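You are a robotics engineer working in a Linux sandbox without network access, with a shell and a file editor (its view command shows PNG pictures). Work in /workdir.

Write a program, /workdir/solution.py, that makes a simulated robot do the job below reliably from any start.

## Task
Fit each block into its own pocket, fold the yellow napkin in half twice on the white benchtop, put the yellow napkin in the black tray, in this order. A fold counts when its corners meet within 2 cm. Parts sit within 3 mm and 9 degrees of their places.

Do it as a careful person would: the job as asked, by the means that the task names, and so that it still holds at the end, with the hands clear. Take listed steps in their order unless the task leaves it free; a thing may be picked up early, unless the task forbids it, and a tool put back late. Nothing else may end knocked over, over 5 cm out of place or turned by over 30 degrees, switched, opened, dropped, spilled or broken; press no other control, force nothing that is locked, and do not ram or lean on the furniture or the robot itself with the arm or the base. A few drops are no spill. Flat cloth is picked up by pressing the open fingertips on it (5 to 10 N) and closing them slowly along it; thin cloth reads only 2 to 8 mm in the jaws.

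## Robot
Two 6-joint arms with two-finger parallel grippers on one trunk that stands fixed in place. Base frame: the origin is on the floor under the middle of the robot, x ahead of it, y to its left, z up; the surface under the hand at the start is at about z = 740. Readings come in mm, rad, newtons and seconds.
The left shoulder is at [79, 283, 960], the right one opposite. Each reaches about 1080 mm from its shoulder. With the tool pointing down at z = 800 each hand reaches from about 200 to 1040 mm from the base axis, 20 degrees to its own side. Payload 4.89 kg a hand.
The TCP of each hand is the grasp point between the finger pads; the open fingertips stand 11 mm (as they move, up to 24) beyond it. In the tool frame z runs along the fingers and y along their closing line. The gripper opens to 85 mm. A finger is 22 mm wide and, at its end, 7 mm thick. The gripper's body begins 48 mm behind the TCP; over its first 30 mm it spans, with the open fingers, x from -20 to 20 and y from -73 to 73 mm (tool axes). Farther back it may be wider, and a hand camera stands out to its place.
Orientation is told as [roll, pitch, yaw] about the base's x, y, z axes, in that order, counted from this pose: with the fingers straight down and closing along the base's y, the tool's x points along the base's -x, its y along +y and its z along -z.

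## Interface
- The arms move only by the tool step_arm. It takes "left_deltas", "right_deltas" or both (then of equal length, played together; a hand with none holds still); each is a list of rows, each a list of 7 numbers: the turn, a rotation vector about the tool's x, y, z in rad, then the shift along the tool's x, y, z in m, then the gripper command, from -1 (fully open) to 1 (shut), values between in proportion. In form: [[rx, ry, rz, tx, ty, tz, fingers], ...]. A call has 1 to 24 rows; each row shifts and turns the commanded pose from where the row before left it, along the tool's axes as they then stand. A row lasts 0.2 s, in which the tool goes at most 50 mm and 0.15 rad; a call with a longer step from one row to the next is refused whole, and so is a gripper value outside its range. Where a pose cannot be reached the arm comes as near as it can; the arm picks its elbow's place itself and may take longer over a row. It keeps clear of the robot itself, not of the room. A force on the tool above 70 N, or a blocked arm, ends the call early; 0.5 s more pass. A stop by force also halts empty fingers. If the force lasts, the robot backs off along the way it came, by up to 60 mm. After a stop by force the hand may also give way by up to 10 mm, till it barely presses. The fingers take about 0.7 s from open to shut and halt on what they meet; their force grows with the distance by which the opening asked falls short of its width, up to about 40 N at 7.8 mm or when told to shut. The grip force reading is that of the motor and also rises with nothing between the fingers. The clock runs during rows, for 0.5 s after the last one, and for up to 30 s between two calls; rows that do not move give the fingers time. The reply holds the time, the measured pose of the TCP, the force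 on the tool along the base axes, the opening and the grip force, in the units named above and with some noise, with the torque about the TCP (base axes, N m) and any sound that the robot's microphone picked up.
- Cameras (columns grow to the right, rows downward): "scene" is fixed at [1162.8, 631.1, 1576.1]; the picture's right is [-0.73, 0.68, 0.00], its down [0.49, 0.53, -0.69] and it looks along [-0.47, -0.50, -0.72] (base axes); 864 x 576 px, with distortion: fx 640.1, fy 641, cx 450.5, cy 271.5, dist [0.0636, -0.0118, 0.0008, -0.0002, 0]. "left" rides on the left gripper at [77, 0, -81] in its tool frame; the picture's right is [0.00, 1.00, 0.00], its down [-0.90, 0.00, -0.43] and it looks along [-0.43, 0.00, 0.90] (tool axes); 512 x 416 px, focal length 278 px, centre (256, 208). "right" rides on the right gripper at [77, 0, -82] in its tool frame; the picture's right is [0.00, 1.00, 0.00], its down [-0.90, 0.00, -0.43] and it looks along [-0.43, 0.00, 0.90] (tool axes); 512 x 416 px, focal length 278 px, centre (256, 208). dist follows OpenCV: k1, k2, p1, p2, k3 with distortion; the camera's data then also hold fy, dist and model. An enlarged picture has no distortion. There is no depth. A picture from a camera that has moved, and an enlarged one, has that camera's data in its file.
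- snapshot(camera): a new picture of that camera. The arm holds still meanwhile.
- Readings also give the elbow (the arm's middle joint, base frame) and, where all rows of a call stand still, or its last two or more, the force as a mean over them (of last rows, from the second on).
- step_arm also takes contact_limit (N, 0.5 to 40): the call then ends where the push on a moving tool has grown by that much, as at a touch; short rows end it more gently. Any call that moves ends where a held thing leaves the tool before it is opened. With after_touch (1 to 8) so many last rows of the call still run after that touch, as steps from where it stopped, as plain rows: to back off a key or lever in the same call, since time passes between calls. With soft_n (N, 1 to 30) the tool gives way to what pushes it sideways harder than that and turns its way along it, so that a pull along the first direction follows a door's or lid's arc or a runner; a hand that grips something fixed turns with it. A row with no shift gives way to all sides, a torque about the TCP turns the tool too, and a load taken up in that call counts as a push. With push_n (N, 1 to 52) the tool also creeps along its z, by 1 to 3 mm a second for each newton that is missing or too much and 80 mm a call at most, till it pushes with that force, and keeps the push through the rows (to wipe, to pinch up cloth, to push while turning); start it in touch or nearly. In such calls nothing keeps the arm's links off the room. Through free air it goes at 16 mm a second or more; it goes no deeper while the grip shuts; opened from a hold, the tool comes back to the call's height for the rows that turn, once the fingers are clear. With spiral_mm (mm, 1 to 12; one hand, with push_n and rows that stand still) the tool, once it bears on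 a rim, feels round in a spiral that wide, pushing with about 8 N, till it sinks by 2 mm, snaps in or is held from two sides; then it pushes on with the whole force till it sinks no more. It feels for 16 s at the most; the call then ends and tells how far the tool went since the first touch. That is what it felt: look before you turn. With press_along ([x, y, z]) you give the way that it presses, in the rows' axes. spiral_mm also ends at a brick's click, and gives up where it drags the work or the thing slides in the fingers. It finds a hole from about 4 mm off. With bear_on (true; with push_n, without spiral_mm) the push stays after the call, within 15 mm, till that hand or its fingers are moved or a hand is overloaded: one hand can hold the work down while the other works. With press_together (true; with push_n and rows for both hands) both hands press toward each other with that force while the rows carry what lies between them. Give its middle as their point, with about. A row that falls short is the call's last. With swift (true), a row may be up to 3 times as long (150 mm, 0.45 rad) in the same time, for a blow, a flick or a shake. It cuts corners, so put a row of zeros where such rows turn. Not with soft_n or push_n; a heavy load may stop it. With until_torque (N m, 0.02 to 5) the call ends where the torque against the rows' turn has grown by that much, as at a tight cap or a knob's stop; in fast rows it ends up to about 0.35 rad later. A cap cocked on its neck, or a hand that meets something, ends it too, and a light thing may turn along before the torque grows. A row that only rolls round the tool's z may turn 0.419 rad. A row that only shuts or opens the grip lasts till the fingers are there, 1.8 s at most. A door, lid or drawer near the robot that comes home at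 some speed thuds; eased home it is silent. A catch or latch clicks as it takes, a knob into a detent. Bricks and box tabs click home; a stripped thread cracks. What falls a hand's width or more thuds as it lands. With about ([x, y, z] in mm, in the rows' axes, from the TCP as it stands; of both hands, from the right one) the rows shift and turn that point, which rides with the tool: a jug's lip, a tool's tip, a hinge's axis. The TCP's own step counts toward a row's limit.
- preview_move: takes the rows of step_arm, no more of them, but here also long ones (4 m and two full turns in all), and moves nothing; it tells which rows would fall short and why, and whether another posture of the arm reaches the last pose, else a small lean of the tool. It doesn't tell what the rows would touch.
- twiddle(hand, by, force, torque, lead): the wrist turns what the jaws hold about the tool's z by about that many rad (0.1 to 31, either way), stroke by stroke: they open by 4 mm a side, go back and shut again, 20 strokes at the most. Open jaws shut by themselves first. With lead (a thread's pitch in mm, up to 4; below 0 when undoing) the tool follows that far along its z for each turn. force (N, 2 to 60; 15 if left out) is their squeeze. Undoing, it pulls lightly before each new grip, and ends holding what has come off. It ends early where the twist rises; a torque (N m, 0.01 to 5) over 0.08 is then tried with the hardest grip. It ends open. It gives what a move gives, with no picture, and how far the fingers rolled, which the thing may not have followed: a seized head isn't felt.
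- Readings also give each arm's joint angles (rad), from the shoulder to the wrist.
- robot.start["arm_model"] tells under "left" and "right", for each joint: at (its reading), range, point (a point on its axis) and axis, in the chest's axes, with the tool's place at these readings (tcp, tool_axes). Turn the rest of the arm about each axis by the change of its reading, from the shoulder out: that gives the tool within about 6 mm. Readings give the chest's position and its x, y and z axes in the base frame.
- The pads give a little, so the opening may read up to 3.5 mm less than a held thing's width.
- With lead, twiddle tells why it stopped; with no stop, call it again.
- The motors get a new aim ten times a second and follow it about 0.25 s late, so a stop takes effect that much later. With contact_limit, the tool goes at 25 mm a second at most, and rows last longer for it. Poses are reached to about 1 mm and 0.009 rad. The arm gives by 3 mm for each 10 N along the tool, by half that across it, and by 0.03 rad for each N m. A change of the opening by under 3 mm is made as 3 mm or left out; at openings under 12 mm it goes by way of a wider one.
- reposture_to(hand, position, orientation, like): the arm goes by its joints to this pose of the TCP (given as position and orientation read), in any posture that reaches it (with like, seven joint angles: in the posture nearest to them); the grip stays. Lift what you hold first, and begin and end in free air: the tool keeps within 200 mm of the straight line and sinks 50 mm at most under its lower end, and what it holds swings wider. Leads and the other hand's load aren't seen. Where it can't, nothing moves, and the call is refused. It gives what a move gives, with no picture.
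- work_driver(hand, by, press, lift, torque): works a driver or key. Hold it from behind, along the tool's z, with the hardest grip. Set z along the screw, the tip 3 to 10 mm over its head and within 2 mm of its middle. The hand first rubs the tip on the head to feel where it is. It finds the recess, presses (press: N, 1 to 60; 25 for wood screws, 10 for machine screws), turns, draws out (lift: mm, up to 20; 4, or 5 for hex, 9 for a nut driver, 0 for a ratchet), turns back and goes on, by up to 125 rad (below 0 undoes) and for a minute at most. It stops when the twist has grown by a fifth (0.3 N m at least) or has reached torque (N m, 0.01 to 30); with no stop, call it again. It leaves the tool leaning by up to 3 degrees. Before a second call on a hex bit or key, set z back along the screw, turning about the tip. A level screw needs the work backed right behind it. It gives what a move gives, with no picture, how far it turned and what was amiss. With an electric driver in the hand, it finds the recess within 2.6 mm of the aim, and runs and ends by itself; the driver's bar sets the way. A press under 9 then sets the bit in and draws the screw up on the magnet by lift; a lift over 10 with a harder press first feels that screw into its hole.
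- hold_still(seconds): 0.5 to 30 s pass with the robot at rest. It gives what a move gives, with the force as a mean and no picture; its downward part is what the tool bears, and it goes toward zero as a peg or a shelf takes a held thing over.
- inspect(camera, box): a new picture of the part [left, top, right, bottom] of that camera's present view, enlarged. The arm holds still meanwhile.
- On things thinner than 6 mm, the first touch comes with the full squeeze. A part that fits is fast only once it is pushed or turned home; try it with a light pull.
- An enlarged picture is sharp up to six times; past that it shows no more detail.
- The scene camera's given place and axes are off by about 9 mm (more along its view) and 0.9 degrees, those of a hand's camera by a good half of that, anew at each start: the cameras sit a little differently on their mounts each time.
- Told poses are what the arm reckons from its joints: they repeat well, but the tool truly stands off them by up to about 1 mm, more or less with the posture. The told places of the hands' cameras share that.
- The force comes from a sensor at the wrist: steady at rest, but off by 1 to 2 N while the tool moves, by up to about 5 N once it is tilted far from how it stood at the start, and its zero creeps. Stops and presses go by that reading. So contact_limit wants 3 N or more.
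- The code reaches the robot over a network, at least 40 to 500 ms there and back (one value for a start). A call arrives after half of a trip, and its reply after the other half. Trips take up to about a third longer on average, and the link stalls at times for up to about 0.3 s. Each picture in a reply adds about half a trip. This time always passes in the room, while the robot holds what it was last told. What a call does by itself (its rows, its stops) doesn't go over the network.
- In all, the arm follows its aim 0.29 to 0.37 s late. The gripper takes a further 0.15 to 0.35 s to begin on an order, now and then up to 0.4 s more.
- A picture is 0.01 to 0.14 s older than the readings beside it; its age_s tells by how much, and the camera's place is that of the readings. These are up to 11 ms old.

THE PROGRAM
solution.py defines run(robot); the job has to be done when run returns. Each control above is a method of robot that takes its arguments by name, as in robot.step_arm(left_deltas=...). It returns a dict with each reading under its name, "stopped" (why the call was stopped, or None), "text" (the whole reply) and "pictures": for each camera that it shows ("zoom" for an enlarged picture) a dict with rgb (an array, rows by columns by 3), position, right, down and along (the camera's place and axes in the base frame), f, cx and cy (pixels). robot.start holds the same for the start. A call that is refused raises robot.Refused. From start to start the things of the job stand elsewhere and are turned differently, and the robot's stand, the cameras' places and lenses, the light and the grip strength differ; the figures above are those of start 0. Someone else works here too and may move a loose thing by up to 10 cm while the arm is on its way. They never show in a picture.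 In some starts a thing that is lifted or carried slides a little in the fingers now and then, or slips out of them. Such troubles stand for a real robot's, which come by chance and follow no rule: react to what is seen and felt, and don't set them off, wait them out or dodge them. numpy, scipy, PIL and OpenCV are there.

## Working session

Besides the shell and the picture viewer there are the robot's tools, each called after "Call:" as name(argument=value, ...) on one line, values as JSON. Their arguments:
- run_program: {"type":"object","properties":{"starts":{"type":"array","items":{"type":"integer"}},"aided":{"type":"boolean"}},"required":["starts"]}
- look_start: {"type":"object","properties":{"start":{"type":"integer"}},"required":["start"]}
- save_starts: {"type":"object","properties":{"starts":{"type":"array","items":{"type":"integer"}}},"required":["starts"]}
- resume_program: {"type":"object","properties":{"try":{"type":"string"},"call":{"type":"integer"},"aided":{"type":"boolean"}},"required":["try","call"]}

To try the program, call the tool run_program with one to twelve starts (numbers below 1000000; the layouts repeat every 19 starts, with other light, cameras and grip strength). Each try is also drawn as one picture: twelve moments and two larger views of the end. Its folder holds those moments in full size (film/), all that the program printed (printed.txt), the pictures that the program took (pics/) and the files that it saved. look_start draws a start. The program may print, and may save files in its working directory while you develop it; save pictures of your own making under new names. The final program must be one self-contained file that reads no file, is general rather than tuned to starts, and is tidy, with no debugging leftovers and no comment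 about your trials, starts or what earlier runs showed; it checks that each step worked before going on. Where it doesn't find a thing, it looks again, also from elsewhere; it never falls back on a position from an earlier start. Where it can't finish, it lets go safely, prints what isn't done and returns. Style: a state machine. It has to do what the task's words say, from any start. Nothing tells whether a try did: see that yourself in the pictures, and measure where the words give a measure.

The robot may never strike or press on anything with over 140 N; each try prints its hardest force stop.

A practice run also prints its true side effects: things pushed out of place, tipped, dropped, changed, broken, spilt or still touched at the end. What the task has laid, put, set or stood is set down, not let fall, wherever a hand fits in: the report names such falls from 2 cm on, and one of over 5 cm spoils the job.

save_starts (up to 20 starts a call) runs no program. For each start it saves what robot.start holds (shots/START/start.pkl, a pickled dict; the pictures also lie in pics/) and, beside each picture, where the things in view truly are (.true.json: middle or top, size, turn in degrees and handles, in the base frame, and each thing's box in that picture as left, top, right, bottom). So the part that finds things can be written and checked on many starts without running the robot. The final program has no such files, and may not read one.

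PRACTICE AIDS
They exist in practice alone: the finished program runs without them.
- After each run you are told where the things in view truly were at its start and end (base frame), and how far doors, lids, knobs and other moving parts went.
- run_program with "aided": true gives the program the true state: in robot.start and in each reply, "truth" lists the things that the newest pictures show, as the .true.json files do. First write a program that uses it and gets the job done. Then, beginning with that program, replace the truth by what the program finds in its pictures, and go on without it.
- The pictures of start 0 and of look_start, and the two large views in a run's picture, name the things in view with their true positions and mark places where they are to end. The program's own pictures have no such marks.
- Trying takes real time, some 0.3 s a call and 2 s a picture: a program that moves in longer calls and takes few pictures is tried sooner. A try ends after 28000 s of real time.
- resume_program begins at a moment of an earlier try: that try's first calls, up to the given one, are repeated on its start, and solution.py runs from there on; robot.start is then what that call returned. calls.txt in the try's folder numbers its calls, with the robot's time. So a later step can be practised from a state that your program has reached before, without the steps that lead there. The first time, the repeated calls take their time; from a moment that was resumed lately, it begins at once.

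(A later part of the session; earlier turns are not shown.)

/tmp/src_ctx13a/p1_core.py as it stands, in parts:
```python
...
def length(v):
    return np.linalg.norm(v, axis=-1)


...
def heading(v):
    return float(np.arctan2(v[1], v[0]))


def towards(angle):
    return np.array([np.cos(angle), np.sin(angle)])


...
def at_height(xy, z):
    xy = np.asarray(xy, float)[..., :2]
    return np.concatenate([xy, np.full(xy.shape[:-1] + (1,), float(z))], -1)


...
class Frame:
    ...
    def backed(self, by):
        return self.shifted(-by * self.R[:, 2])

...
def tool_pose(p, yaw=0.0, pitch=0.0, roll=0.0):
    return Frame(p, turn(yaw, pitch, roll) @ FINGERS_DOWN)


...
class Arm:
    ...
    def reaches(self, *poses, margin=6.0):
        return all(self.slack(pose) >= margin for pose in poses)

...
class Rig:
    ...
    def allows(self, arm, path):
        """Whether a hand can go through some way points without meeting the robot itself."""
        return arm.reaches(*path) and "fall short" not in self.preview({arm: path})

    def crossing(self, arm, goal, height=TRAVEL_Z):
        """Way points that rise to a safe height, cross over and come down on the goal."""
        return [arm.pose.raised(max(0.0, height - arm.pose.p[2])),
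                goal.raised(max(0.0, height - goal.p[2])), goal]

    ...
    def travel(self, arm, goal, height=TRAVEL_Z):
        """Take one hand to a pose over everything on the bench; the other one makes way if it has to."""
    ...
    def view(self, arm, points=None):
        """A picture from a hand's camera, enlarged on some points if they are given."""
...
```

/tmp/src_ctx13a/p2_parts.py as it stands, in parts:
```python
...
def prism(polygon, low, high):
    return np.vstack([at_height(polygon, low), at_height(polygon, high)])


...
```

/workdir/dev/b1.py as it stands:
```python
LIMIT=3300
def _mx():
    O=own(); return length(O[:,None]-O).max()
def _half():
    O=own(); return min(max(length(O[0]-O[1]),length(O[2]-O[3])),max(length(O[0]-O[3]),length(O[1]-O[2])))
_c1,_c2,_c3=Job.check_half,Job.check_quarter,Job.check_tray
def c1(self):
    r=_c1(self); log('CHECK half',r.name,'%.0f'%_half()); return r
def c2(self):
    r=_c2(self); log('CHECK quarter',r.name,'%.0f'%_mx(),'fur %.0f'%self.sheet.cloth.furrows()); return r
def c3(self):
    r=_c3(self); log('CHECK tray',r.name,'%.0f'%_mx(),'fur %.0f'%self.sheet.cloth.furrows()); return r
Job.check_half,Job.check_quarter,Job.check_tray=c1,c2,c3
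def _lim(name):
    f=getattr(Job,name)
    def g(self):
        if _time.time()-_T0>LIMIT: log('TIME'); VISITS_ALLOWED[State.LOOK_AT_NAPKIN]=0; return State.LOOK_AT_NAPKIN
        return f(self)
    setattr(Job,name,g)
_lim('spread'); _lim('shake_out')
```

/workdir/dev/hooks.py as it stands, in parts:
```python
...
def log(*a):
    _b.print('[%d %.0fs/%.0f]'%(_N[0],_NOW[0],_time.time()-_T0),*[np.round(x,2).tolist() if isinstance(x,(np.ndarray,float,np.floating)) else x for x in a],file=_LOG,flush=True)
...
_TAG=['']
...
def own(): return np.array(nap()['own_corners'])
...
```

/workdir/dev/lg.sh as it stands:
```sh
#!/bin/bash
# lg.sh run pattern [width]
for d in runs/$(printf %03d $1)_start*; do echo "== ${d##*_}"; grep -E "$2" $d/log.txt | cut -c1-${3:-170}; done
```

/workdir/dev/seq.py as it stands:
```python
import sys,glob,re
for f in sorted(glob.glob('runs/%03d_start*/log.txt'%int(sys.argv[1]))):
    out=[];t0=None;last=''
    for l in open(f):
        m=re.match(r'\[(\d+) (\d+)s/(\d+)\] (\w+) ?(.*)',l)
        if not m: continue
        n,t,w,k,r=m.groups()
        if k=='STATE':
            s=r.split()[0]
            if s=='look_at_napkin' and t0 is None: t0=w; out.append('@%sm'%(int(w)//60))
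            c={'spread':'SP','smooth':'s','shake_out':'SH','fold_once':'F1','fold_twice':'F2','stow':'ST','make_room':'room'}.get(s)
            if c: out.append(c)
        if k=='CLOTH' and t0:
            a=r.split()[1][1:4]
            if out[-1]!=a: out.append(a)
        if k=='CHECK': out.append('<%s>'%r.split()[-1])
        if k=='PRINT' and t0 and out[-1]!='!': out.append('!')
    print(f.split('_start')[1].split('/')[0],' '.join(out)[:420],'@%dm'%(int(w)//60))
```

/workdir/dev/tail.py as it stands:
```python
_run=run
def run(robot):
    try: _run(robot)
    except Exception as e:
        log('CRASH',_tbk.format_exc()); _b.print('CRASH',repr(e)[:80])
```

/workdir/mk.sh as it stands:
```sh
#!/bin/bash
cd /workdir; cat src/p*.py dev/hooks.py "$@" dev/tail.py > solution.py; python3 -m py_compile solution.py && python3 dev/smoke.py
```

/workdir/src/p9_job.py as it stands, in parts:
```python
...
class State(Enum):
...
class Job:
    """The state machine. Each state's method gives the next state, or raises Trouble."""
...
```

```bash
cd /workdir && python3 dev/seq.py 86 2>&1 | cut -c1-420; dev/lg.sh 86 'CHECK|PRINT|CRASH' | cut -c1-170 | head -90; nproc
```

```text
100 @5m .27 SP .78 s .78 s .87 s .9 s SP .8 s .82 s .84 s SP .76 s .89 s .93 s .96 s F1 .47 <17> SP .76 s .77 SP .75 s .92 s .94 s F1 .48 <5> F2 .45 .24 <0> SH .28 SP .38 SP .73 s .91 s .93 s .94 s F1 .47 <13> F2 .44 .25 <0> SH .31 SP .41 SP .69 s .73 SP .74 s .86 s .87 s .86 s .86 s ! @56m
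102 @6m .26 room .25 SP .79 s .83 s .84 s SP .76 s .87 s .93 s .93 s F1 .47 <17> F2 .46 F2 .45 .23 <0> ST .23 .22 <0> ! @23m
103 @4m .26 SP .56 SP .31 SP .34 SP .3 SH ! .3 SP .38 SP .76 SP .75 s .82 s .88 s .94 s .95 s F1 ! .28 SP .33 SP .77 s .77 SP .8 s .85 s .89 s .89 s .92 s F1 ! .3 SP .33 SP .48 SP .71 s .71 SP .69 s .69 SP .65 SP .69 s .69 SP .77 ! @56m
106 @7m .25 SP .27 SP ! .27 SP .3 SP .63 SP .84 SP .75 s .9 s .93 s .93 s .94 s F1 .48 <6> F2 .45 .23 <0> ST .24 .22 <0> SH .3 SP .56 SP ! .56 SP .74 s .92 s .93 s F1 .48 <21> F2 .44 SP .44 SP .36 SH .27 SP .38 ! @58m
108 @5m .27 room .27 SP .67 SP .31 SP .56 SP .65 SP .71 SP .69 s .69 SP .76 s .89 s .94 s F1 .48 <5> F2 .44 SP .55 SP .77 s .8 s SP .75 s .91 s .93 s F1 .46 <14> F2 .47 .23 <0> ST .23 .22 <0> SH .33 room .33 SP .58 SP .75 s .86 s .91 s .92 s .93 s .93 s .93 s SP .75 s .83 s .85 s .85 s .87 s ! @58m
109 @4m .28 SP .8 s .9 s .93 s .95 s F1 .47 <20> F2 .45 SP .43 SP .45 SP ! .46 SP ! .48 SH .36 SP .47 SP .84 s .84 s SP .77 s .79 s .88 s .92 s F1 .48 <16> F2 .46 .23 <0> ST .23 .24 <0> ! @37m
111 @5m .28 SP .42 SP .84 s .93 s .95 s F1 .48 <18> F2 .46 .23 <0> ST .24 ST .23 <0> SH .43 SP ! .36 SP .43 SP .74 s .9 s .91 s .93 s F1 .47 <16> F2 .46 .23 <0> ST .23 ST .23 .24 <0> ! @36m
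113 @7m .25 SP .58 SP .79 s .79 s SP .75 s .76 SP .32 SP .66 SP .76 s .88 s .93 s F1 .47 <4> F2 .42 SP .33 SP .51 SP .29 SP .82 SP .8 s .93 s .94 s .95 s F1 .48 <14> F2 .47 .23 <78> ST .24 .23 <0> ! @49m
119 @5m .26 SP ! .72 SP .32 SP .44 SP .81 s .81 s SP .79 s .86 s .92 s .95 s F1 .48 <4> F2 .42 .24 <0> ST .23 ST .2 .23 <0> ! @29m
122 @4m .26 SP .33 SP .73 SP .75 s .75 SP .79 s .86 s .93 s .94 s F1 ! .19 SP .26 SP .68 SP .74 s .74 SP ! .73 s .77 SP .8 s .88 s .89 s .93 s F1 ! .27 SP .5 SP .75 s .83 s .84 s .93 s F1 ! .27 SP .32 SP .63 SP .43 SP .71 SP .71 ! @56m
95 @5m .26 room .26 SP .83 s .88 s .89 s .91 s .9 s .91 s SP .76 s .89 s .92 s .92 s .93 s F1 .47 <31> F2 .46 .23 <0> ST .23 ST .23 .21 <0> SH .27 room .26 SP .36 SP .7 SP .76 s .84 s .89 s .91 s .91 s .9 s .92 s F1 .47 <8> F2 .46 .23 <0> ST .24 ST .24 .22 <0> ! @41m
98 @4m .3 SP .86 SP .76 s .76 SP .77 s .9 s .95 s .96 s F1 .48 <6> F2 .47 .23 <0> ST .24 ST .24 <0> ! @19m
== start100
[375 710s/1112] CHECK half SPREAD 17
[483 951s/1531] CHECK half TURN_HALF 5
[560 1062s/1767] CHECK quarter SHAKE_OUT 26 fur 0
[702 1388s/2442] CHECK half TURN_HALF 13
[739 1486s/2667] CHECK quarter SHAKE_OUT 18 fur 0
[903 1849s/3418] PRINT Gave up at LOOK_AT_NAPKIN: the napkin is not in the tray, folded twice.
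== start102
[330 710s/1052] CHECK half TURN_HALF 17
[375 825s/1228] CHECK quarter SLIDE_TO_EDGE 14 fur 0
[410 926s/1408] CHECK tray FIND_BLOCKS 80 fur 0
[417 943s/1422] PRINT Done.
== start103
[301 576s/990] PRINT SHAKE_OUT: the right hand ended 335 mm short (stopped in row 3 (right hand): the held thing left the tool; the commanded pose is now the measured one
[449 919s/1532] PRINT FOLD_ONCE: the left hand ended 244 mm short (out of reach)
[615 1301s/2239] PRINT FOLD_ONCE: the left hand ended 243 mm short (out of reach)
[852 1842s/3391] PRINT Gave up at LOOK_AT_NAPKIN: the napkin is not in the tray, folded twice.
== start106
[241 506s/731] PRINT SPREAD: the left hand ended 178 mm short (stopped in row 5 (right hand): the held thing left the tool; the commanded pose is now the measured one)
[440 1016s/1684] CHECK half TURN_HALF 6
[470 1102s/1892] CHECK quarter SLIDE_TO_EDGE 19 fur 0
[502 1192s/2054] CHECK tray SHAKE_OUT 96 fur 0
[557 1345s/2409] PRINT SPREAD: the fingertips came to rest 31 mm over the bench
[645 1556s/2788] CHECK half TURN_HALF 21
[758 1866s/3480] PRINT Gave up at LOOK_AT_NAPKIN: the napkin is not in the tray, folded twice.
== start108
[407 846s/1469] CHECK half TURN_HALF 5
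[559 1192s/2163] CHECK half TURN_HALF 14
[601 1272s/2321] CHECK quarter SLIDE_TO_EDGE 17 fur 0
[650 1368s/2476] CHECK tray SHAKE_OUT 85 fur 0
[880 1929s/3515] PRINT Gave up at LOOK_AT_NAPKIN: the napkin is not in the tray, folded twice.
== start109
[268 447s/682] CHECK half TURN_HALF 20
[347 633s/1106] PRINT SPREAD: the left hand ended 187 mm short (stopped in row 4 (right hand): the held thing left the tool; the commanded pose is now the measured one)
[365 670s/1162] PRINT SPREAD: the left hand ended 173 mm short (stopped in row 5 (left hand): the held thing left the tool; the commanded pose is now the measured one)
[548 1096s/1959] CHECK half TURN_HALF 16
[578 1172s/2089] CHECK quarter SLIDE_TO_EDGE 21 fur 0
[611 1252s/2267] CHECK tray FIND_BLOCKS 56 fur 0
[618 1265s/2276] PRINT Done.
== start111
[283 570s/808] CHECK half TURN_HALF 18
[313 651s/943] CHECK quarter SLIDE_TO_EDGE 26 fur 0
[359 766s/1136] CHECK tray SHAKE_OUT 94 fur 0
[387 854s/1294] PRINT SPREAD: the left hand ended 173 mm short (stopped in row 1 (left hand): the held thing left the tool; the commanded pose is now the measured one)
[513 1157s/1884] CHECK half TURN_HALF 16
[543 1238s/2006] CHECK quarter SLIDE_TO_EDGE 21 fur 0
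[589 1353s/2184] CHECK tray FIND_BLOCKS 21 fur 0
[595 1369s/2196] PRINT Done.
== start113
[427 980s/1622] CHECK half TURN_HALF 4
[611 1458s/2667] CHECK half TURN_HALF 14
[641 1539s/2817] CHECK quarter SLIDE_TO_EDGE 52 fur 78
[674 1626s/2979] CHECK tray FIND_BLOCKS 75 fur 0
[681 1642s/2989] PRINT Done.
== start119
[215 393s/491] PRINT SPREAD: the left hand ended 1 mm short (stopped in row 6 (left hand): the held thing left the tool; the commanded pose is now the measured one)
[406 859s/1320] CHECK half TURN_HALF 4
[483 983s/1540] CHECK quarter SLIDE_TO_EDGE 14 fur 0
[536 1107s/1776] CHECK tray FIND_BLOCKS 45 fur 0
[543 1123s/1793] PRINT Done.
== start122
[340 698s/1058] PRINT FOLD_ONCE: the left hand ended 252 mm short (out of reach)
[454 978s/1646] PRINT SPREAD: the left hand ended 195 mm short (stopped in row 4 (left hand): the held thing left the tool; the commanded pose is now the measured one)
[551 1194s/2013] PRINT FOLD_ONCE: the left hand ended 251 mm short (out of reach)
[672 1494s/2597] PRINT FOLD_ONCE: the left hand ended 252 mm short (out of reach)
[816 1847s/3398] PRINT Gave up at LOOK_AT_NAPKIN: the napkin is not in the tray, folded twice.
== start95
[391 757s/1013] CHECK half TURN_HALF 31
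[421 834s/1131] CHECK quarter SLIDE_TO_EDGE 35 fur 0
[468 952s/1313] CHECK tray SHAKE_OUT 72 fur 0
[672 1434s/2171] CHECK half TURN_HALF 8
[702 1510s/2289] CHECK quarter SLIDE_TO_EDGE 10 fur 0
[750 1631s/2469] CHECK tray FIND_BLOCKS 104 fur 0
[756 1644s/2478] PRINT Done.
== start98
[328 610s/874] CHECK half TURN_HALF 6
[358 687s/995] CHECK quarter SLIDE_TO_EDGE 8 fur 0
[405 797s/1168] CHECK tray FIND_BLOCKS 10 fur 0
[412 811s/1176] PRINT Done.
2
```

```bash
cd /workdir && sed -n 130,507p src/p1_core.py
```

```text
def hull_of(points):
    return cv2.convexHull(np.float32(points))[:, 0].astype(float)


# ---------------------------------------------------------------- cameras

class Picture:
    """An image with its camera; `fix` corrects the told camera place, in the camera's own axes."""

    def __init__(self, data, fix=None):
        self.rgb = np.asarray(data["rgb"])
        axes = np.column_stack([data["right"], data["down"], data["along"]])
        u, _, vt = np.linalg.svd(axes)
        self.told = Frame(data["position"], u @ vt)
        self.camera = self.told if fix is None else self.told @ fix
        self.f = np.array([data["f"], data.get("fy", data["f"])], float)
        self.centre = np.array([data["cx"], data["cy"]], float) - 0.5
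        self.size = np.array(self.rgb.shape[1::-1])
        if np.any(data.get("dist", 0)):
            matrix = np.array([[self.f[0], 0, self.centre[0]], [0, self.f[1], self.centre[1]], [0, 0, 1]])
            self.rgb = cv2.undistort(self.rgb, matrix, np.asarray(data["dist"], float))
        self.hand = np.zeros(self.rgb.shape[:2], bool)
        self.tool = None

    def pixels(self, points, camera=None):
        q = (camera or self.camera).local(points)
        return self.centre + self.f * q[..., :2] / np.maximum(q[..., 2:], 1.0)

    def rays(self, pixels):
        q = (np.asarray(pixels, float) - self.centre) / self.f
        return unit(at_height(q, 1.0) @ self.camera.R.T)

    def on_level(self, pixels, z):
        d = self.rays(pixels)
        return self.camera.p + d * (z - self.camera.p[2]) / np.minimum(d[..., 2:], -1e-3)

    def scale_at(self, point):
        """Pixels to the mm at a point."""
        return self.f[0] / max(self.camera.local(point)[2], 1.0)

    def shows(self, pixels, margin=2):
        inside = ((pixels >= margin) & (pixels <= self.size - 1 - margin)).all(-1)
        ij = np.clip(np.round(pixels), 0, self.size - 1).astype(int)
        return inside & ~self.hand[ij[..., 1], ij[..., 0]]

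    def outline_mask(self, points):
        mask = np.zeros(self.rgb.shape[:2], np.uint8)
        hull = hull_of(np.clip(self.pixels(points), -4000, 4000))
        cv2.fillConvexPoly(mask, np.int32(np.round(hull * 8)), 1, shift=3)
        return mask > 0


def sample(image, pixels):
    """Bilinear samples of an image at an array of (column, row) places."""
    pixels = np.float32(pixels)
    flat = pixels.reshape(-1, 2)
    grid = np.resize(flat, (len(flat) // 1000 + 1, 1000, 2))
    values = cv2.remap(image, grid, None, cv2.INTER_LINEAR, borderMode=cv2.BORDER_REPLICATE)
    return values.reshape((-1,) + image.shape[2:])[:len(flat)].reshape(pixels.shape[:-1] + image.shape[2:])


# ---------------------------------------------------------------- the robot

FULL_OPENING = 85.0
ROW_TURN = 0.14
ROW_SHIFT = 46.0
TRAVEL_Z = BENCH_Z + 125
HAND_BALLS = np.array([(0, y, z, r) for y, z, r in ((22, 8, 16), (34, -25, 22), (36, -62, 32)) for y in (-y, y)]
                      + [(0, 0, -100, 45), (0, 0, -150, 45), (0, 0, -195, 45), (80, 0, -88, 36), (-48, 0, -110, 34)])

Posture = namedtuple("Posture", "azimuth stretch twist across wrist")


def tip_reach(opening):
    """How far the fingertips stand beyond the TCP."""
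    return 24.0 - 13.0 * (opening / FULL_OPENING) ** 2


def box_corners(x, y, z):
    return np.array([(a, b, c) for a in x for b in y for c in z], float)


def hand_boxes(opening):
    """Finger pads, finger links, body and camera as (x, y, z) ranges in the tool frame."""
    tip, pad = tip_reach(opening), opening / 2
    boxes = [((-38, 38), (-45, 45), (-150, -60)), ((-20, 20), (-66, 66), (-80, -42)),
             ((55, 105), (-24, 24), (-110, -62)), ((-70, -35), (-30, 30), (-140, -80))]
    for s in (-1, 1):
        boxes.append(((-11, 11), (s * pad, s * (pad + 8)), (tip - 38, tip)))
        boxes.append(((-14, 14), (s * pad, s * (pad + 28)), (-45, tip - 36)))
    return boxes


class Arm:
    """One arm: its reach, its readings and its camera's mount."""

    def __init__(self, name, start):
        model = start["arm_model"][name]
        points = np.array(model["point"], float)
        axes = np.array(model["axis"], float)
        tcp = np.array(model["tcp"], float)
        across = unit(axes[1])

        def in_plane(v):
            return float(length(v - (v @ across) * across))

        self.name = name
        self.side = 1 if name == "left" else -1
        self.base = np.array(start["chest position"], float) + at_height(points[0], points[1][2])
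        self.upper, self.fore = in_plane(points[3] - points[1]), in_plane(points[4] - points[3])
        self.span = self.upper + self.fore
        self.offset = abs(float((tcp - points[0]) @ across))
        self.wrist = abs(float((points[6] - points[5]) @ axes[5]))
        self.hand_length = abs(float((tcp - points[5]) @ axes[6]))
        self.twist_limit = float(model["range"][6][1])
        self.parking = tool_pose((380, self.side * 540, 1050))
        self.read(start)
        self.order = self.opening
        self.mount = self.pose.inverse() @ Picture(start["pictures"][name]).told
        self.fix = Frame([0, 0, 0])

    def read(self, reply):
        roll, pitch, yaw = reply[self.name + "_orientation"]
        self.pose = tool_pose(reply[self.name + "_position"], yaw, pitch, roll)
        self.opening = float(reply[self.name + "_gripper_width"])
        self.force = np.array(reply.get(self.name + "_mean force", reply[self.name + "_force"]), float)
        self.torque = np.array(reply[self.name + "_ft_torque"], float) @ self.pose.R

    def posture(self, pose):
        """The arm plane's azimuth, the stretch from shoulder to wrist, the last joint's angle, the
        fingers' part across the arm plane and the place of the middle wrist joint."""
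        z = pose.R[:, 2]
        w = pose.p - self.hand_length * z - self.base
        azimuth = heading(w) + self.side * np.arcsin(min(1.0, self.offset / max(np.hypot(w[0], w[1]), 1.0)))
        c, s = np.cos(azimuth), np.sin(azimuth)
        u = unit([-z[2] * c, -z[2] * s, z[0] * c + z[1] * s])
        w = w - self.wrist * u
        twist = -wrap(np.pi - np.arctan2(u @ pose.R[:, 1], u @ pose.R[:, 0]))
        return Posture(azimuth, np.hypot(w[0] * c + w[1] * s, w[2]), twist, z[1] * c - z[0] * s, self.base + w)

    def slack(self, pose):
        """How much farther the arm could stretch; below zero where the pose is out of reach."""
        posture = self.posture(pose)
        if abs(posture.twist) > self.twist_limit - 0.04 or abs(posture.across) > 0.9 or posture.stretch < 150:
            return -1000.0
        return self.span - posture.stretch

    def bulk(self, pose):
        """Balls (x, y, z, radius) that enclose the hand, the wrist and the forearm."""
        posture = self.posture(pose)
        out = at_height(towards(posture.azimuth), 0)
        root = posture.wrist + self.side * self.offset * np.cross(UP, out)
        rise = np.arctan2((root - self.base)[2], (root - self.base) @ out)
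        rise += np.arccos(np.clip((self.upper ** 2 + posture.stretch ** 2 - self.fore ** 2)
                                  / (2 * self.upper * posture.stretch), -1, 1))
        elbow = self.base + self.upper * (np.cos(rise) * out + np.sin(rise) * UP)
        joints = [pose.backed(self.hand_length).p, posture.wrist, root, elbow]
        links = np.vstack([np.linspace(a, b, n) for a, b, n in zip(joints, joints[1:], (3, 4, 9))])
        hand = np.c_[pose.carry(HAND_BALLS[:, :3]), HAND_BALLS[:, 3]]
        return np.vstack([hand, np.c_[links, np.repeat((56, 74), (8, 8))]])

    def ground_room(self, pose):
        """How far the wrist and the forearm keep above the things on the bench."""
        links = self.bulk(pose)[len(HAND_BALLS):]
        return float((links[:, 2] - links[:, 3]).min() - BENCH_Z - 50)

    def leaning_out(self, pose, pivot):
        """The pose, leant about a point toward the shoulder as little as it takes to reach it."""
        axis = np.cross(at_height(towards(self.posture(pose).azimuth), 0), UP)
        for lean in np.arange(0, 1.3, 0.05):
            leant = Frame(pivot, spin(lean * axis)) @ pose.shifted(-pivot)
            if self.posture(leant).stretch < self.span - 15:
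                break
        return leant

    def facing(self, target, distance, yaw=None):
        """A pose from which the camera has a good view of a target."""
        yaw = self.posture(tool_pose(target)).azimuth if yaw is None else yaw
        return self.leaning_out(tool_pose(target, yaw).backed(distance), np.asarray(target, float))

    def reaches(self, *poses, margin=6.0):
        return all(self.slack(pose) >= margin for pose in poses)

    def angles(self, pose):
        """Yaw, pitch and roll, with the yaw counted so that the wrist never winds past its stop."""
        posture, angles = self.posture(pose), tool_angles(pose)
        angles[0] = posture.azimuth + posture.twist + wrap(angles[0] - posture.azimuth - posture.twist)
        return angles

    def drawn_in(self, pose):
        """The pose, drawn toward the shoulder as far as it takes to reach it."""
        inward = at_height(unit((self.base - pose.p)[:2]), 0)
        for _ in range(60):
            excess = self.posture(pose).stretch - self.span + 5
            if excess <= 0:
                break
            pose = pose.shifted(inward * max(excess, 1.0))
        return pose

    def between(self, a, b, fractions):
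        first, last = self.angles(a), self.angles(b)
        return [self.drawn_in(tool_pose(a.p + (b.p - a.p) * t, *(first + (last - first) * t)))
                for t in fractions]

    def rows_needed(self, a, b, step):
        return max(length(b.p - a.p) / step, length(self.angles(b) - self.angles(a)) / ROW_TURN)

    def row(self, a, b):
        step = a.inverse() @ b
        fingers = np.clip(1 - 2 * self.order / FULL_OPENING, -1, 1)
        return [float(v) for v in (*rotvec_of(step.R), *(step.p / 1000), fingers)]

    def still(self):
        return self.row(self.pose, self.pose)

    def hand_mask(self, picture):
        """Where this hand's own fingers show in its camera's picture."""
        mask = np.zeros(picture.rgb.shape[:2], bool)
        for x, y, z in hand_boxes(self.opening)[4:]:
            grown = [(min(r) - 1.5, max(r) + 1.5) for r in (x, y, z)]
            mask |= picture.outline_mask(picture.tool.carry(box_corners(*grown)))
        for x, y, z in [((-20, 20), (-75, 75), (-70, -36))]:
            mask |= picture.outline_mask(picture.tool.carry(box_corners(x, y, z)))
        return mask


class Rig:
    """The robot's controls, in terms of poses and pictures."""

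    def __init__(self, robot):
        self.robot = robot
        self.left, self.right = self.arms = [Arm(name, robot.start) for name in ("left", "right")]
        self.lens = {name: Picture(data) for name, data in robot.start["pictures"].items()}
        self.reply = robot.start

    def other(self, arm):
        return self.right if arm is self.left else self.left

    def arm_gap(self, poses):
        """The room between the two arms, with one or both at the given poses."""
        a, b = (arm.bulk(poses.get(arm, arm.pose)) for arm in self.arms)
        return float((length(a[:, None, :3] - b[:, :3]) - a[:, None, 3] - b[:, 3]).min())

    def call(self, control, **arguments):
        try:
            reply = getattr(self.robot, control)(**arguments)
        except self.robot.Refused as refusal:
            raise Trouble(f"{control} was refused: {refusal}") from None
        if "left_position" in reply:
            self.reply = reply
            for arm in self.arms:
                arm.read(reply)
        return reply

    def play(self, rows, **options):
        """Play rows for one or both hands; gives the reason of a stop, or None."""
        for first in range(0, len(next(iter(rows.values()))), 24):
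            part = {arm.name + "_deltas": own[first:first + 24] for arm, own in rows.items()}
            reply = self.call("step_arm", **part, **options)
            if reply["stopped"]:
                return reply["stopped"]
        return None

    def plan_rows(self, paths, step):
        """Rows through each hand's way points; the hands pass their way points together."""
        here = {arm: arm.pose for arm in paths}
        rows = {arm: [] for arm in paths}
        steps = np.broadcast_to(step, len(next(iter(paths.values()))))
        for goals, step in zip(zip(*paths.values()), steps):
            legs = dict(zip(paths, goals))
            count = max(1, int(np.ceil(max(a.rows_needed(here[a], g, step) for a, g in legs.items()))))
            for _ in range(30):
                fractions = np.arange(1, count + 1) / count
                poses = {a: [here[a]] + a.between(here[a], g, fractions) for a, g in legs.items()}
                new = {a: [a.row(p, q) for p, q in zip(own, own[1:])] for a, own in poses.items()}
                every = np.vstack(list(new.values()))
                if length(every[:, :3]).max() < 0.149 and length(every[:, 3:6]).max() < 0.0495:
                    break
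                count += 1 + count // 5
            for arm in paths:
                rows[arm] += new[arm]
                here[arm] = poses[arm][-1]
        return rows

    def move(self, paths, step=ROW_SHIFT, rest=0, **options):
        """Move through way points at `step` mm a row; gives the reason of a stop, or None."""
        rows = self.plan_rows(paths, step)
        return self.play({arm: own + [arm.still()] * rest for arm, own in rows.items()}, **options)

    def go(self, paths, step=ROW_SHIFT, rest=0):
        """A move through free air that has to arrive."""
        stop = self.move(paths, step, rest)
        for arm, path in paths.items():
            miss = length(arm.pose.p - arm.drawn_in(path[-1]).p)
            if stop or miss > 20:
                raise Trouble(f"the {arm.name} hand ended {miss:.0f} mm short ({stop or 'out of reach'})")

    def preview(self, paths):
        """What the robot says of a move through some way points."""
        rows = {}
        for arm, path in paths.items():
            poses = [arm.pose]
            for goal in path:
                poses += arm.between(poses[-1], goal, (1 / 3, 2 / 3, 1))
            rows[arm.name + "_deltas"] = [arm.row(a, b) for a, b in zip(poses, poses[1:])]
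        return self.call("preview_move", **rows)["text"]

    def allows(self, arm, path):
        """Whether a hand can go through some way points without meeting the robot itself."""
        return arm.reaches(*path) and "fall short" not in self.preview({arm: path})

    def crossing(self, arm, goal, height=TRAVEL_Z):
        """Way points that rise to a safe height, cross over and come down on the goal."""
        return [arm.pose.raised(max(0.0, height - arm.pose.p[2])),
                goal.raised(max(0.0, height - goal.p[2])), goal]

    def park(self, arm):
        self.travel(arm, arm.parking)

    def clear_way(self, paths):
        """Whether the arms keep apart along these way points."""
        here, gap = {arm: arm.pose for arm in paths}, np.inf
        for goals in zip(*paths.values()):
            legs = {arm: arm.between(here[arm], goal, (0.25, 0.5, 0.75, 1)) for arm, goal in zip(paths, goals)}
            gap = min(gap, *(self.arm_gap(dict(zip(legs, poses))) for poses in zip(*legs.values())))
            here = dict(zip(paths, goals))
        return gap > 200 or gap > 5 and "other arm" not in self.preview(paths)

    def travel(self, arm, goal, height=TRAVEL_Z):
        """Take one hand to a pose over everything on the bench; the other one makes way if it has to."""
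        path = self.crossing(arm, goal, height)
        if not self.clear_way({arm: path}):
            other = self.other(arm)
            aside = self.crossing(other, other.pose.shifted((0, other.side * 200, 0)), BENCH_Z + 100)
            self.move({other: aside + [other.parking]})
        self.go({arm: path}, rest=1)

    def travel_both(self, goals):
        """Take both hands to their poses: together, or else each from its own side, one after the other."""
        direct = {arm: self.crossing(arm, goal) for arm, goal in goals.items()}
        beside = {arm: self.crossing(arm, goal.shifted((0, arm.side * 200, 0))) for arm, goal in goals.items()}
        in_turn = [{arm: beside[arm] + [goal if arm is first else beside[arm][-1], goal] for arm, goal in goals.items()}
                   for first in self.arms]
        self.go(next((paths for paths in [direct] + in_turn if self.clear_way(paths)), direct))

    def set_fingers(self, openings, rest=1):
        for arm, opening in openings.items():
            arm.order = opening
        self.play({arm: [arm.still()] * (1 + rest) for arm in openings})

    def view(self, arm, points=None):
        """A picture from a hand's camera, enlarged on some points if they are given."""
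        if points is None:
            data = self.call("snapshot", camera=arm.name)["pictures"][arm.name]
        else:
            box = self.box_round(self.lens[arm.name], arm.pose @ arm.mount @ arm.fix, points)
            data = self.call("inspect", camera=arm.name, box=box)["pictures"]["zoom"]
        picture = Picture(data, arm.fix)
        picture.tool = picture.told @ arm.mount.inverse()
        picture.hand = arm.hand_mask(picture)
        return picture

    def overview(self, points=None):
        """A picture from the fixed camera, enlarged on some points if they are given."""
        if points is None:
            return Picture(self.call("snapshot", camera="scene")["pictures"]["scene"])
        box = self.box_round(self.lens["scene"], self.lens["scene"].camera, points)
        return Picture(self.call("inspect", camera="scene", box=box)["pictures"]["zoom"])

    @staticmethod
    def box_round(lens, camera, points):
        pixels = np.clip(lens.pixels(points, camera), 0, lens.size)
        low, high = pixels.min(0), pixels.max(0)
        half = lens.size * np.clip(((high - low) / lens.size).max(), 1 / 6, 1) / 2
        middle = np.clip((low + high) / 2, half, lens.size - half)
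        return [int(round(v)) for v in (*(middle - half), *(middle + half))]
```

```bash
cd /workdir && cat src/p6_survey.py
```

```text
# ---------------------------------------------------------------- what is known of the bench

SIDEWAYS = -np.pi / 2
BEHIND_TRAY = 245.0


class Scene:
    """Where things stand, and the looking with the left hand's camera that finds it out."""

    def __init__(self, rig):
        self.rig, self.arm = rig, rig.left
        self.tints = {name: bench_tint(picture) for name, picture in rig.lens.items()}
        self.board = self.tray = self.front = self.side = self.napkin = None
        self.loose, self.seated = {}, set()

    def blocks(self, but=None):
        frames = {**self.loose, **{shape: shape.seat(self.board) for shape in self.seated}}
        return {shape: frame for shape, frame in frames.items() if shape is not but}

    def obstacles(self, but=None):
        """Points on the hard things that stand on the bench."""
        points = [frame.carry(BLOCK_POINTS[shape]) for shape, frame in self.blocks(but).items()]
        return np.vstack([self.board.carry(BOARD_POINTS), self.tray.carry(TRAY_POINTS), *points])

    def napkin_points(self):
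        return at_height(self.napkin.plan.places[::3, ::3][self.napkin.depth[::3, ::3] > 6], BENCH_Z + 22)

    def look(self, points=None):
        picture = self.rig.view(self.arm, points)
        return picture, Colours(picture, self.tints[self.arm.name])

    def look_from(self, pose, points=None):
        self.rig.travel(self.arm, self.arm.drawn_in(pose))
        return self.look(points)

    def hint(self, spot):
        picture = self.rig.overview()
        return spot(picture, Colours(picture, self.tints["scene"]))

    def search(self, thing, spot, hint, yaw=0.0):
        """Look for a thing near a hint, then all over the bench; gives what `spot` makes of it."""
        sides = (350, 100, 550, -150) if yaw == 0 else (-50, -250, 200, 450)
        places = [(x, y) for y in sides for x in (620, 850, 420)]
        if hint is not None:
            places = [hint[:2], hint[:2] - (60, 0)] + places
        for place in places:
            found = spot(*self.look_from(self.arm.facing(at_height(place, BENCH_Z), 400, yaw)))
            if found is not None:
                return found
        raise Trouble(f"{thing} is nowhere to be seen")

    # The fixed things

    def find_board(self):
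        def spot(picture, colours):
            fits = [fit_board(picture, guess, {shape: shape.seat(guess) for shape in self.seated},
                              freedoms((5, 5, 5), (0.01, 0.01, 0.06)), (6, 4, 2.5, 1.5, 1))
                    for guess in (self.board, spot_board(picture, colours)) if guess is not None]
            fit = max(fits, key=lambda fit: fit.support, default=None)
            if fit is None or fit.support < 0.4:
                return None
            return Frame(at_height(fit.frame.p, BENCH_Z + BOARD_HEIGHT), turn(fit.frame.yaw))

        hint = self.board or self.hint(spot_board)
        self.board = self.search("the board", spot, hint and hint.p)

    def track_board(self, picture, blocks):
        """Follow the board, which may have been nudged; False if the picture does not show it clearly."""
        near, far = (fit_board(picture, self.board, blocks, on_level(reaches[0], 0.05), reaches)
                     for reaches in ((4, 2.5, 1.5, 1), (12, 8, 5, 3, 1.5, 1)))
        fit = far if far.support > near.support + 0.1 else near
        if fit.support > 0.35:
            self.board = fit.frame
        return fit.support > 0.35

    def calibrate(self):
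        """Find how the camera truly sits on the hand, from several views of the board."""
        arm, middle = self.arm, self.board.p
        azimuth = arm.posture(tool_pose(middle)).azimuth
        poses = [arm.facing(middle + (-170, y, 0), 330, 0.0) for y in (140, -110)]
        poses += [arm.facing(middle, distance, azimuth + swing)
                  for swing, distance in ((0, 260), (1.5, 170), (0, 170), (-1.5, 170))]
        sightings = []
        for pose in poses:
            picture, _ = self.look_from(pose, self.board.carry(BOARD_CORNERS * 1.25))
            fit = fit_board(picture, self.board, {}, freedoms((8, 8, 8), (0.015, 0.015, 0.04)),
                            (14, 9, 6, 4, 2.5, 1.5, 1))
            if fit.support > 0.45:
                sightings.append((picture, fit.matches))
        if len(sightings) < 5:
            raise Trouble("the board was not made out in enough views")
        fix, board, residue = camera_fix(sightings, self.board)
        if residue > 0.35:
            raise Trouble("the views of the board disagree")
        arm.fix, self.board = fix, board

    def find_front(self):
        x = max((self.hint(bench_edge) or 0) + 40, 380)
        self.front = self.search("the bench's front edge", bench_edge, np.array([x, 100]))

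    def find_side(self):
        """Find the bench's right edge behind the tray."""
        x, y = self.tray.p[:2] + (BEHIND_TRAY, -TRAY_HALF)
        spot = partial(bench_edge, plan=Plan((x - 80, y - 400), (x + 80, y), 3.0), axis=1)
        self.side = self.search("the bench's right edge", spot, np.array([x, y]), SIDEWAYS)

    def inland(self, place):
        """How far a place is from those edges of the bench that the napkin comes near."""
        return min(place[0] - self.front, np.inf if self.side is None else place[1] - self.side)

    def spot_tray(self, picture, colours):
        return track_tray(picture, colours, self.tray, morph(yellowness(colours) > 0.15, cv2.MORPH_DILATE, 4))

    def find_tray(self):
        hint = self.tray or self.hint(spot_tray)
        self.tray = self.search("the tray", self.spot_tray, hint and hint.p + (0, 170, 0), SIDEWAYS)

    # The blocks

    def hiding(self, picture, shape, frame):
        """Where other blocks stand in front of one."""
        distance = length(frame.p - picture.camera.p)
        nearer = {s: f for s, f in self.blocks(shape).items() if length(f.p - picture.camera.p) < distance}
        return blocks_mask(picture, nearer)

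    def shows_seated(self, picture, colours, shape):
        """Whether a picture shows a block down in its pocket. The pocket's floor has the block's colour too."""
        seat = shape.seat(self.board)
        hidden = self.hiding(picture, shape, seat)
        whole = picture.outline_mask(seat.carry(shape.corners))
        pocket, top = (picture.outline_mask(self.board.carry(at_height(rim, 0)))
                       for rim in (grown(shape.rim, 1.5), BOARD_OUTLINE))
        proud = whole & top & ~pocket & ~hidden & ~picture.hand
        own = colours.of_block(shape, 0, 1) if shape.colour else colours.saturation < 0.15
        if proud.sum() <= 0.12 * whole.sum() or own[proud].mean() < 0.35:
            return False
        fit = fit_block(picture, shape, seat, freedoms((1, 1, 4), (0.03, 0.03, 0.05)), (4, 2, 1), hidden, inner=True)
        return fit.support > 0.42 and length(fit.frame.p - seat.p) < 3.0 and fit.frame.lean < 0.09

    def check_pockets(self):
        """Look at the board from several sides to see which blocks sit in their pockets."""
        self.find_board()
        azimuth = self.arm.posture(tool_pose(self.board.p)).azimuth
        found = set()
        for swing, ahead in ((0.0, 100), (1.2, 100), (-1.2, 100), (0.6, 30)):
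            pose = self.arm.facing(self.board.p - ahead * at_height(towards(azimuth + swing), 0), 210, azimuth + swing)
            picture, colours = self.look_from(pose, self.board.carry(prism(BOARD_OUTLINE * 1.1, -BOARD_HEIGHT, 30)))
            self.track_board(picture, self.blocks())
            found |= {shape for shape in SHAPES if shape not in found and self.shows_seated(picture, colours, shape)}
            if swing and found >= self.seated or len(found) == len(SHAPES):
                break
        self.seated = found
        self.loose = {shape: frame for shape, frame in self.loose.items() if shape not in found}

    def find_blocks(self):
        """Find the blocks whose places are not known, looking from as many places as it takes."""
        wanted = [shape for shape in SHAPES if shape not in self.blocks()]
        near = [(self.front + x, y) for x in (70, 250) for y in (390, 130)]
        wider = [(self.front + x, y) for y in (600, -120, 260) for x in (40, 220, 400)]
        best = {}
        for count, place in enumerate(near + [self.board.p[:2] - (70, 0)] + wider):
            enough = 0.75 if count < 5 else 0.55
            wanted = [shape for shape in wanted if shape not in best or best[shape].support < enough]
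            if not wanted:
                break
            picture, colours = self.look_from(self.arm.facing(at_height(place, BENCH_Z), 270, 0.0))
            middle = picture.on_level(picture.size * (0.5, 0.4), BENCH_Z)
            for shape in wanted:
                fit = find_block(picture, colours, shape, self.board, middle, 380, self.blocks())
                if fit and (shape not in best or fit.support > best[shape].support):
                    best[shape] = fit
        self.loose.update({shape: fit.frame for shape, fit in best.items()})

    def track(self, shape, least):
        """Look closely at a loose block; gives its frame, or None if it is no longer where it was."""
        frame = self.loose[shape]
        picture, colours = self.look(frame.carry(shape.corners * 1.8))
        hidden = self.hiding(picture, shape, frame)
        fit = fit_block(picture, shape, frame, on_level(3, 0.1 * (shape.ways < 8)), (4, 2, 1), hidden)
        return fit.frame if fit.support * colour_share(picture, colours, shape, fit.frame, hidden) > least else None

    def refind(self, shape):
        """Look for a block round the place where it was; it counts as lost if it isn't there."""
        last = self.loose.pop(shape)
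        pose = self.arm.facing(at_height(last.p, BENCH_Z) - (30, 0, 0), 210, 0.0)
        fit = find_block(*self.look_from(pose), shape, self.board, last.p, 170, self.blocks())
        if fit and fit.support > 0.55:
            self.loose[shape] = fit.frame

    # The napkin

    def spot_napkin(self, picture, colours, plan=WORKSPACE, layers=1):
        excluded = blocks_mask(picture, self.blocks()) | picture.outline_mask(self.board.carry(BOARD_CORNERS * 1.02))
        return see_cloth(picture, colours, plan, excluded, layers)

    def find_napkin(self, hint=None, layers=1):
        """See the whole napkin from above, and the tray too if it shows."""
        def spot(picture, colours):
            self.tray = self.spot_tray(picture, colours) or self.tray
            return self.spot_napkin(picture, colours)

        if hint is None:
            hint = getattr(self.napkin or self.hint(self.spot_napkin), "middle", None)
        rough = self.search("the napkin", spot, hint, SIDEWAYS)
        views = (430, SIDEWAYS, 50), (500, SIDEWAYS, 90), (470, 0.0, 70), (520, -0.8, 70)
        for distance, yaw, ahead in (*views, (None, 0, 0)):
            if rough.whole:
                box = prism(rough.outline + 30 * unit(rough.outline - rough.middle), BENCH_Z, BENCH_Z + 30)
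                reach = np.ptp(rough.outline, axis=0) / 2 + 40
                plan = Plan(rough.middle - reach, rough.middle + reach, 1.25)
                cloth = self.spot_napkin(*self.look(box), plan, layers)
                if cloth and cloth.whole:
                    self.napkin = cloth
                    return cloth
            if distance:
                target = at_height(rough.middle - ahead * towards(yaw), BENCH_Z)
                rough = spot(*self.look_from(self.arm.facing(target, distance, yaw))) or rough
        raise Trouble("part of the napkin stays hidden")
```

```bash
cd /workdir && cp -r src /tmp/src_ctx14a && cat > dev/b2.py <<'EOF'
LIMIT=3000
def _corner(job,tag,pitch):
    try:
        c=own().mean(0); s=job.sheet; arm=job.rig.left
        k=min(s.corners,key=lambda q:length(q-c[:2])); yaw=heading(s.middle-k); p=at_height(k,745)
        for dy in (0,0.5,-0.5):
            pose=tool_pose(p-at_height(15*towards(yaw+dy),0),yaw+dy,-pitch).backed(110)
            if arm.reaches(pose) and job.rig.allows(arm,job.rig.crossing(arm,pose)):
                t=_TAG[0]; _TAG[0]=tag
                job.rig.travel(arm,pose); job.rig.view(arm,prism(np.array([k+55,k-55,k+(55,-55),k-(55,-55)]),740,760)); _TAG[0]=t
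                break
    except Exception as e: log('ERR corner',repr(e))
_q2,_q3=Job.check_quarter,Job.check_tray
def q2(self):
    r=_q2(self)
    if r is State.SLIDE_TO_EDGE: _corner(self,'o_check_q',0.4)
    return r
def q3(self):
    r=_q3(self); _corner(self,'o_check_t',0.1)
    if r is State.FIND_BLOCKS and _time.time()-_T0<LIMIT-1100:
        log('AGAIN'); self.stowed=False; return State.SHAKE_OUT
    return r
Job.check_quarter,Job.check_tray=q2,q3
EOF
./mk.sh dev/b1.py dev/b2.py; cat dev/smoke.py | head -40
```

```text
smoke ok
# crude offline smoke test: kinematic robot that always returns the start pictures
import pickle,runpy,os,numpy as np,tempfile
from scipy.spatial.transform import Rotation as Ro
S=pickle.load(open('/workdir/shots/3/start.pkl','rb')); os.chdir(tempfile.mkdtemp())
import json; TR=json.load(open('/workdir/shots/3/pics/000_scene.true.json'))['things']
class Stop(BaseException): pass
class Robot:
    class Refused(Exception): pass
    start=S; n=0
    def __init__(s): s.r={k:v for k,v in S.items() if k!='pictures'}; s.r.update(stopped=None,text='')
    def tick(s):
        s.n+=1
        if s.n>12: raise Stop
    def step_arm(s,**kw):
        s.tick()
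        for a in('left','right'):
            D=np.diag([-1.,1,-1]); R=Ro.from_euler('xyz',s.r[a+'_orientation']).as_matrix()@D; p=np.array(s.r[a+'_position'],float)
            for row in kw.get(a+'_deltas',[]): p=p+R@np.array(row[3:6])*1000; R=R@Ro.from_rotvec(row[:3]).as_matrix()
            s.r[a+'_position']=p.tolist(); s.r[a+'_orientation']=Ro.from_matrix(R@D).as_euler('xyz').tolist()
        return dict(s.r)
    def hold_still(s,seconds): return dict(s.r)
    def snapshot(s,camera): s.tick(); return dict(pictures={camera:S['pictures'][camera]},text='',stopped=None,truth=TR)
    def inspect(s,camera,box): s.tick(); return dict(pictures={'zoom':S['pictures'][camera]},text='',stopped=None,truth=TR)
G=runpy.run_path("/workdir/solution.py")
try: G["run"](Robot())
except Stop: print('smoke ok')
if os.path.exists('log.txt') and 'CRASH' in open('log.txt').read(): print(open('log.txt').read()[-500:])
```

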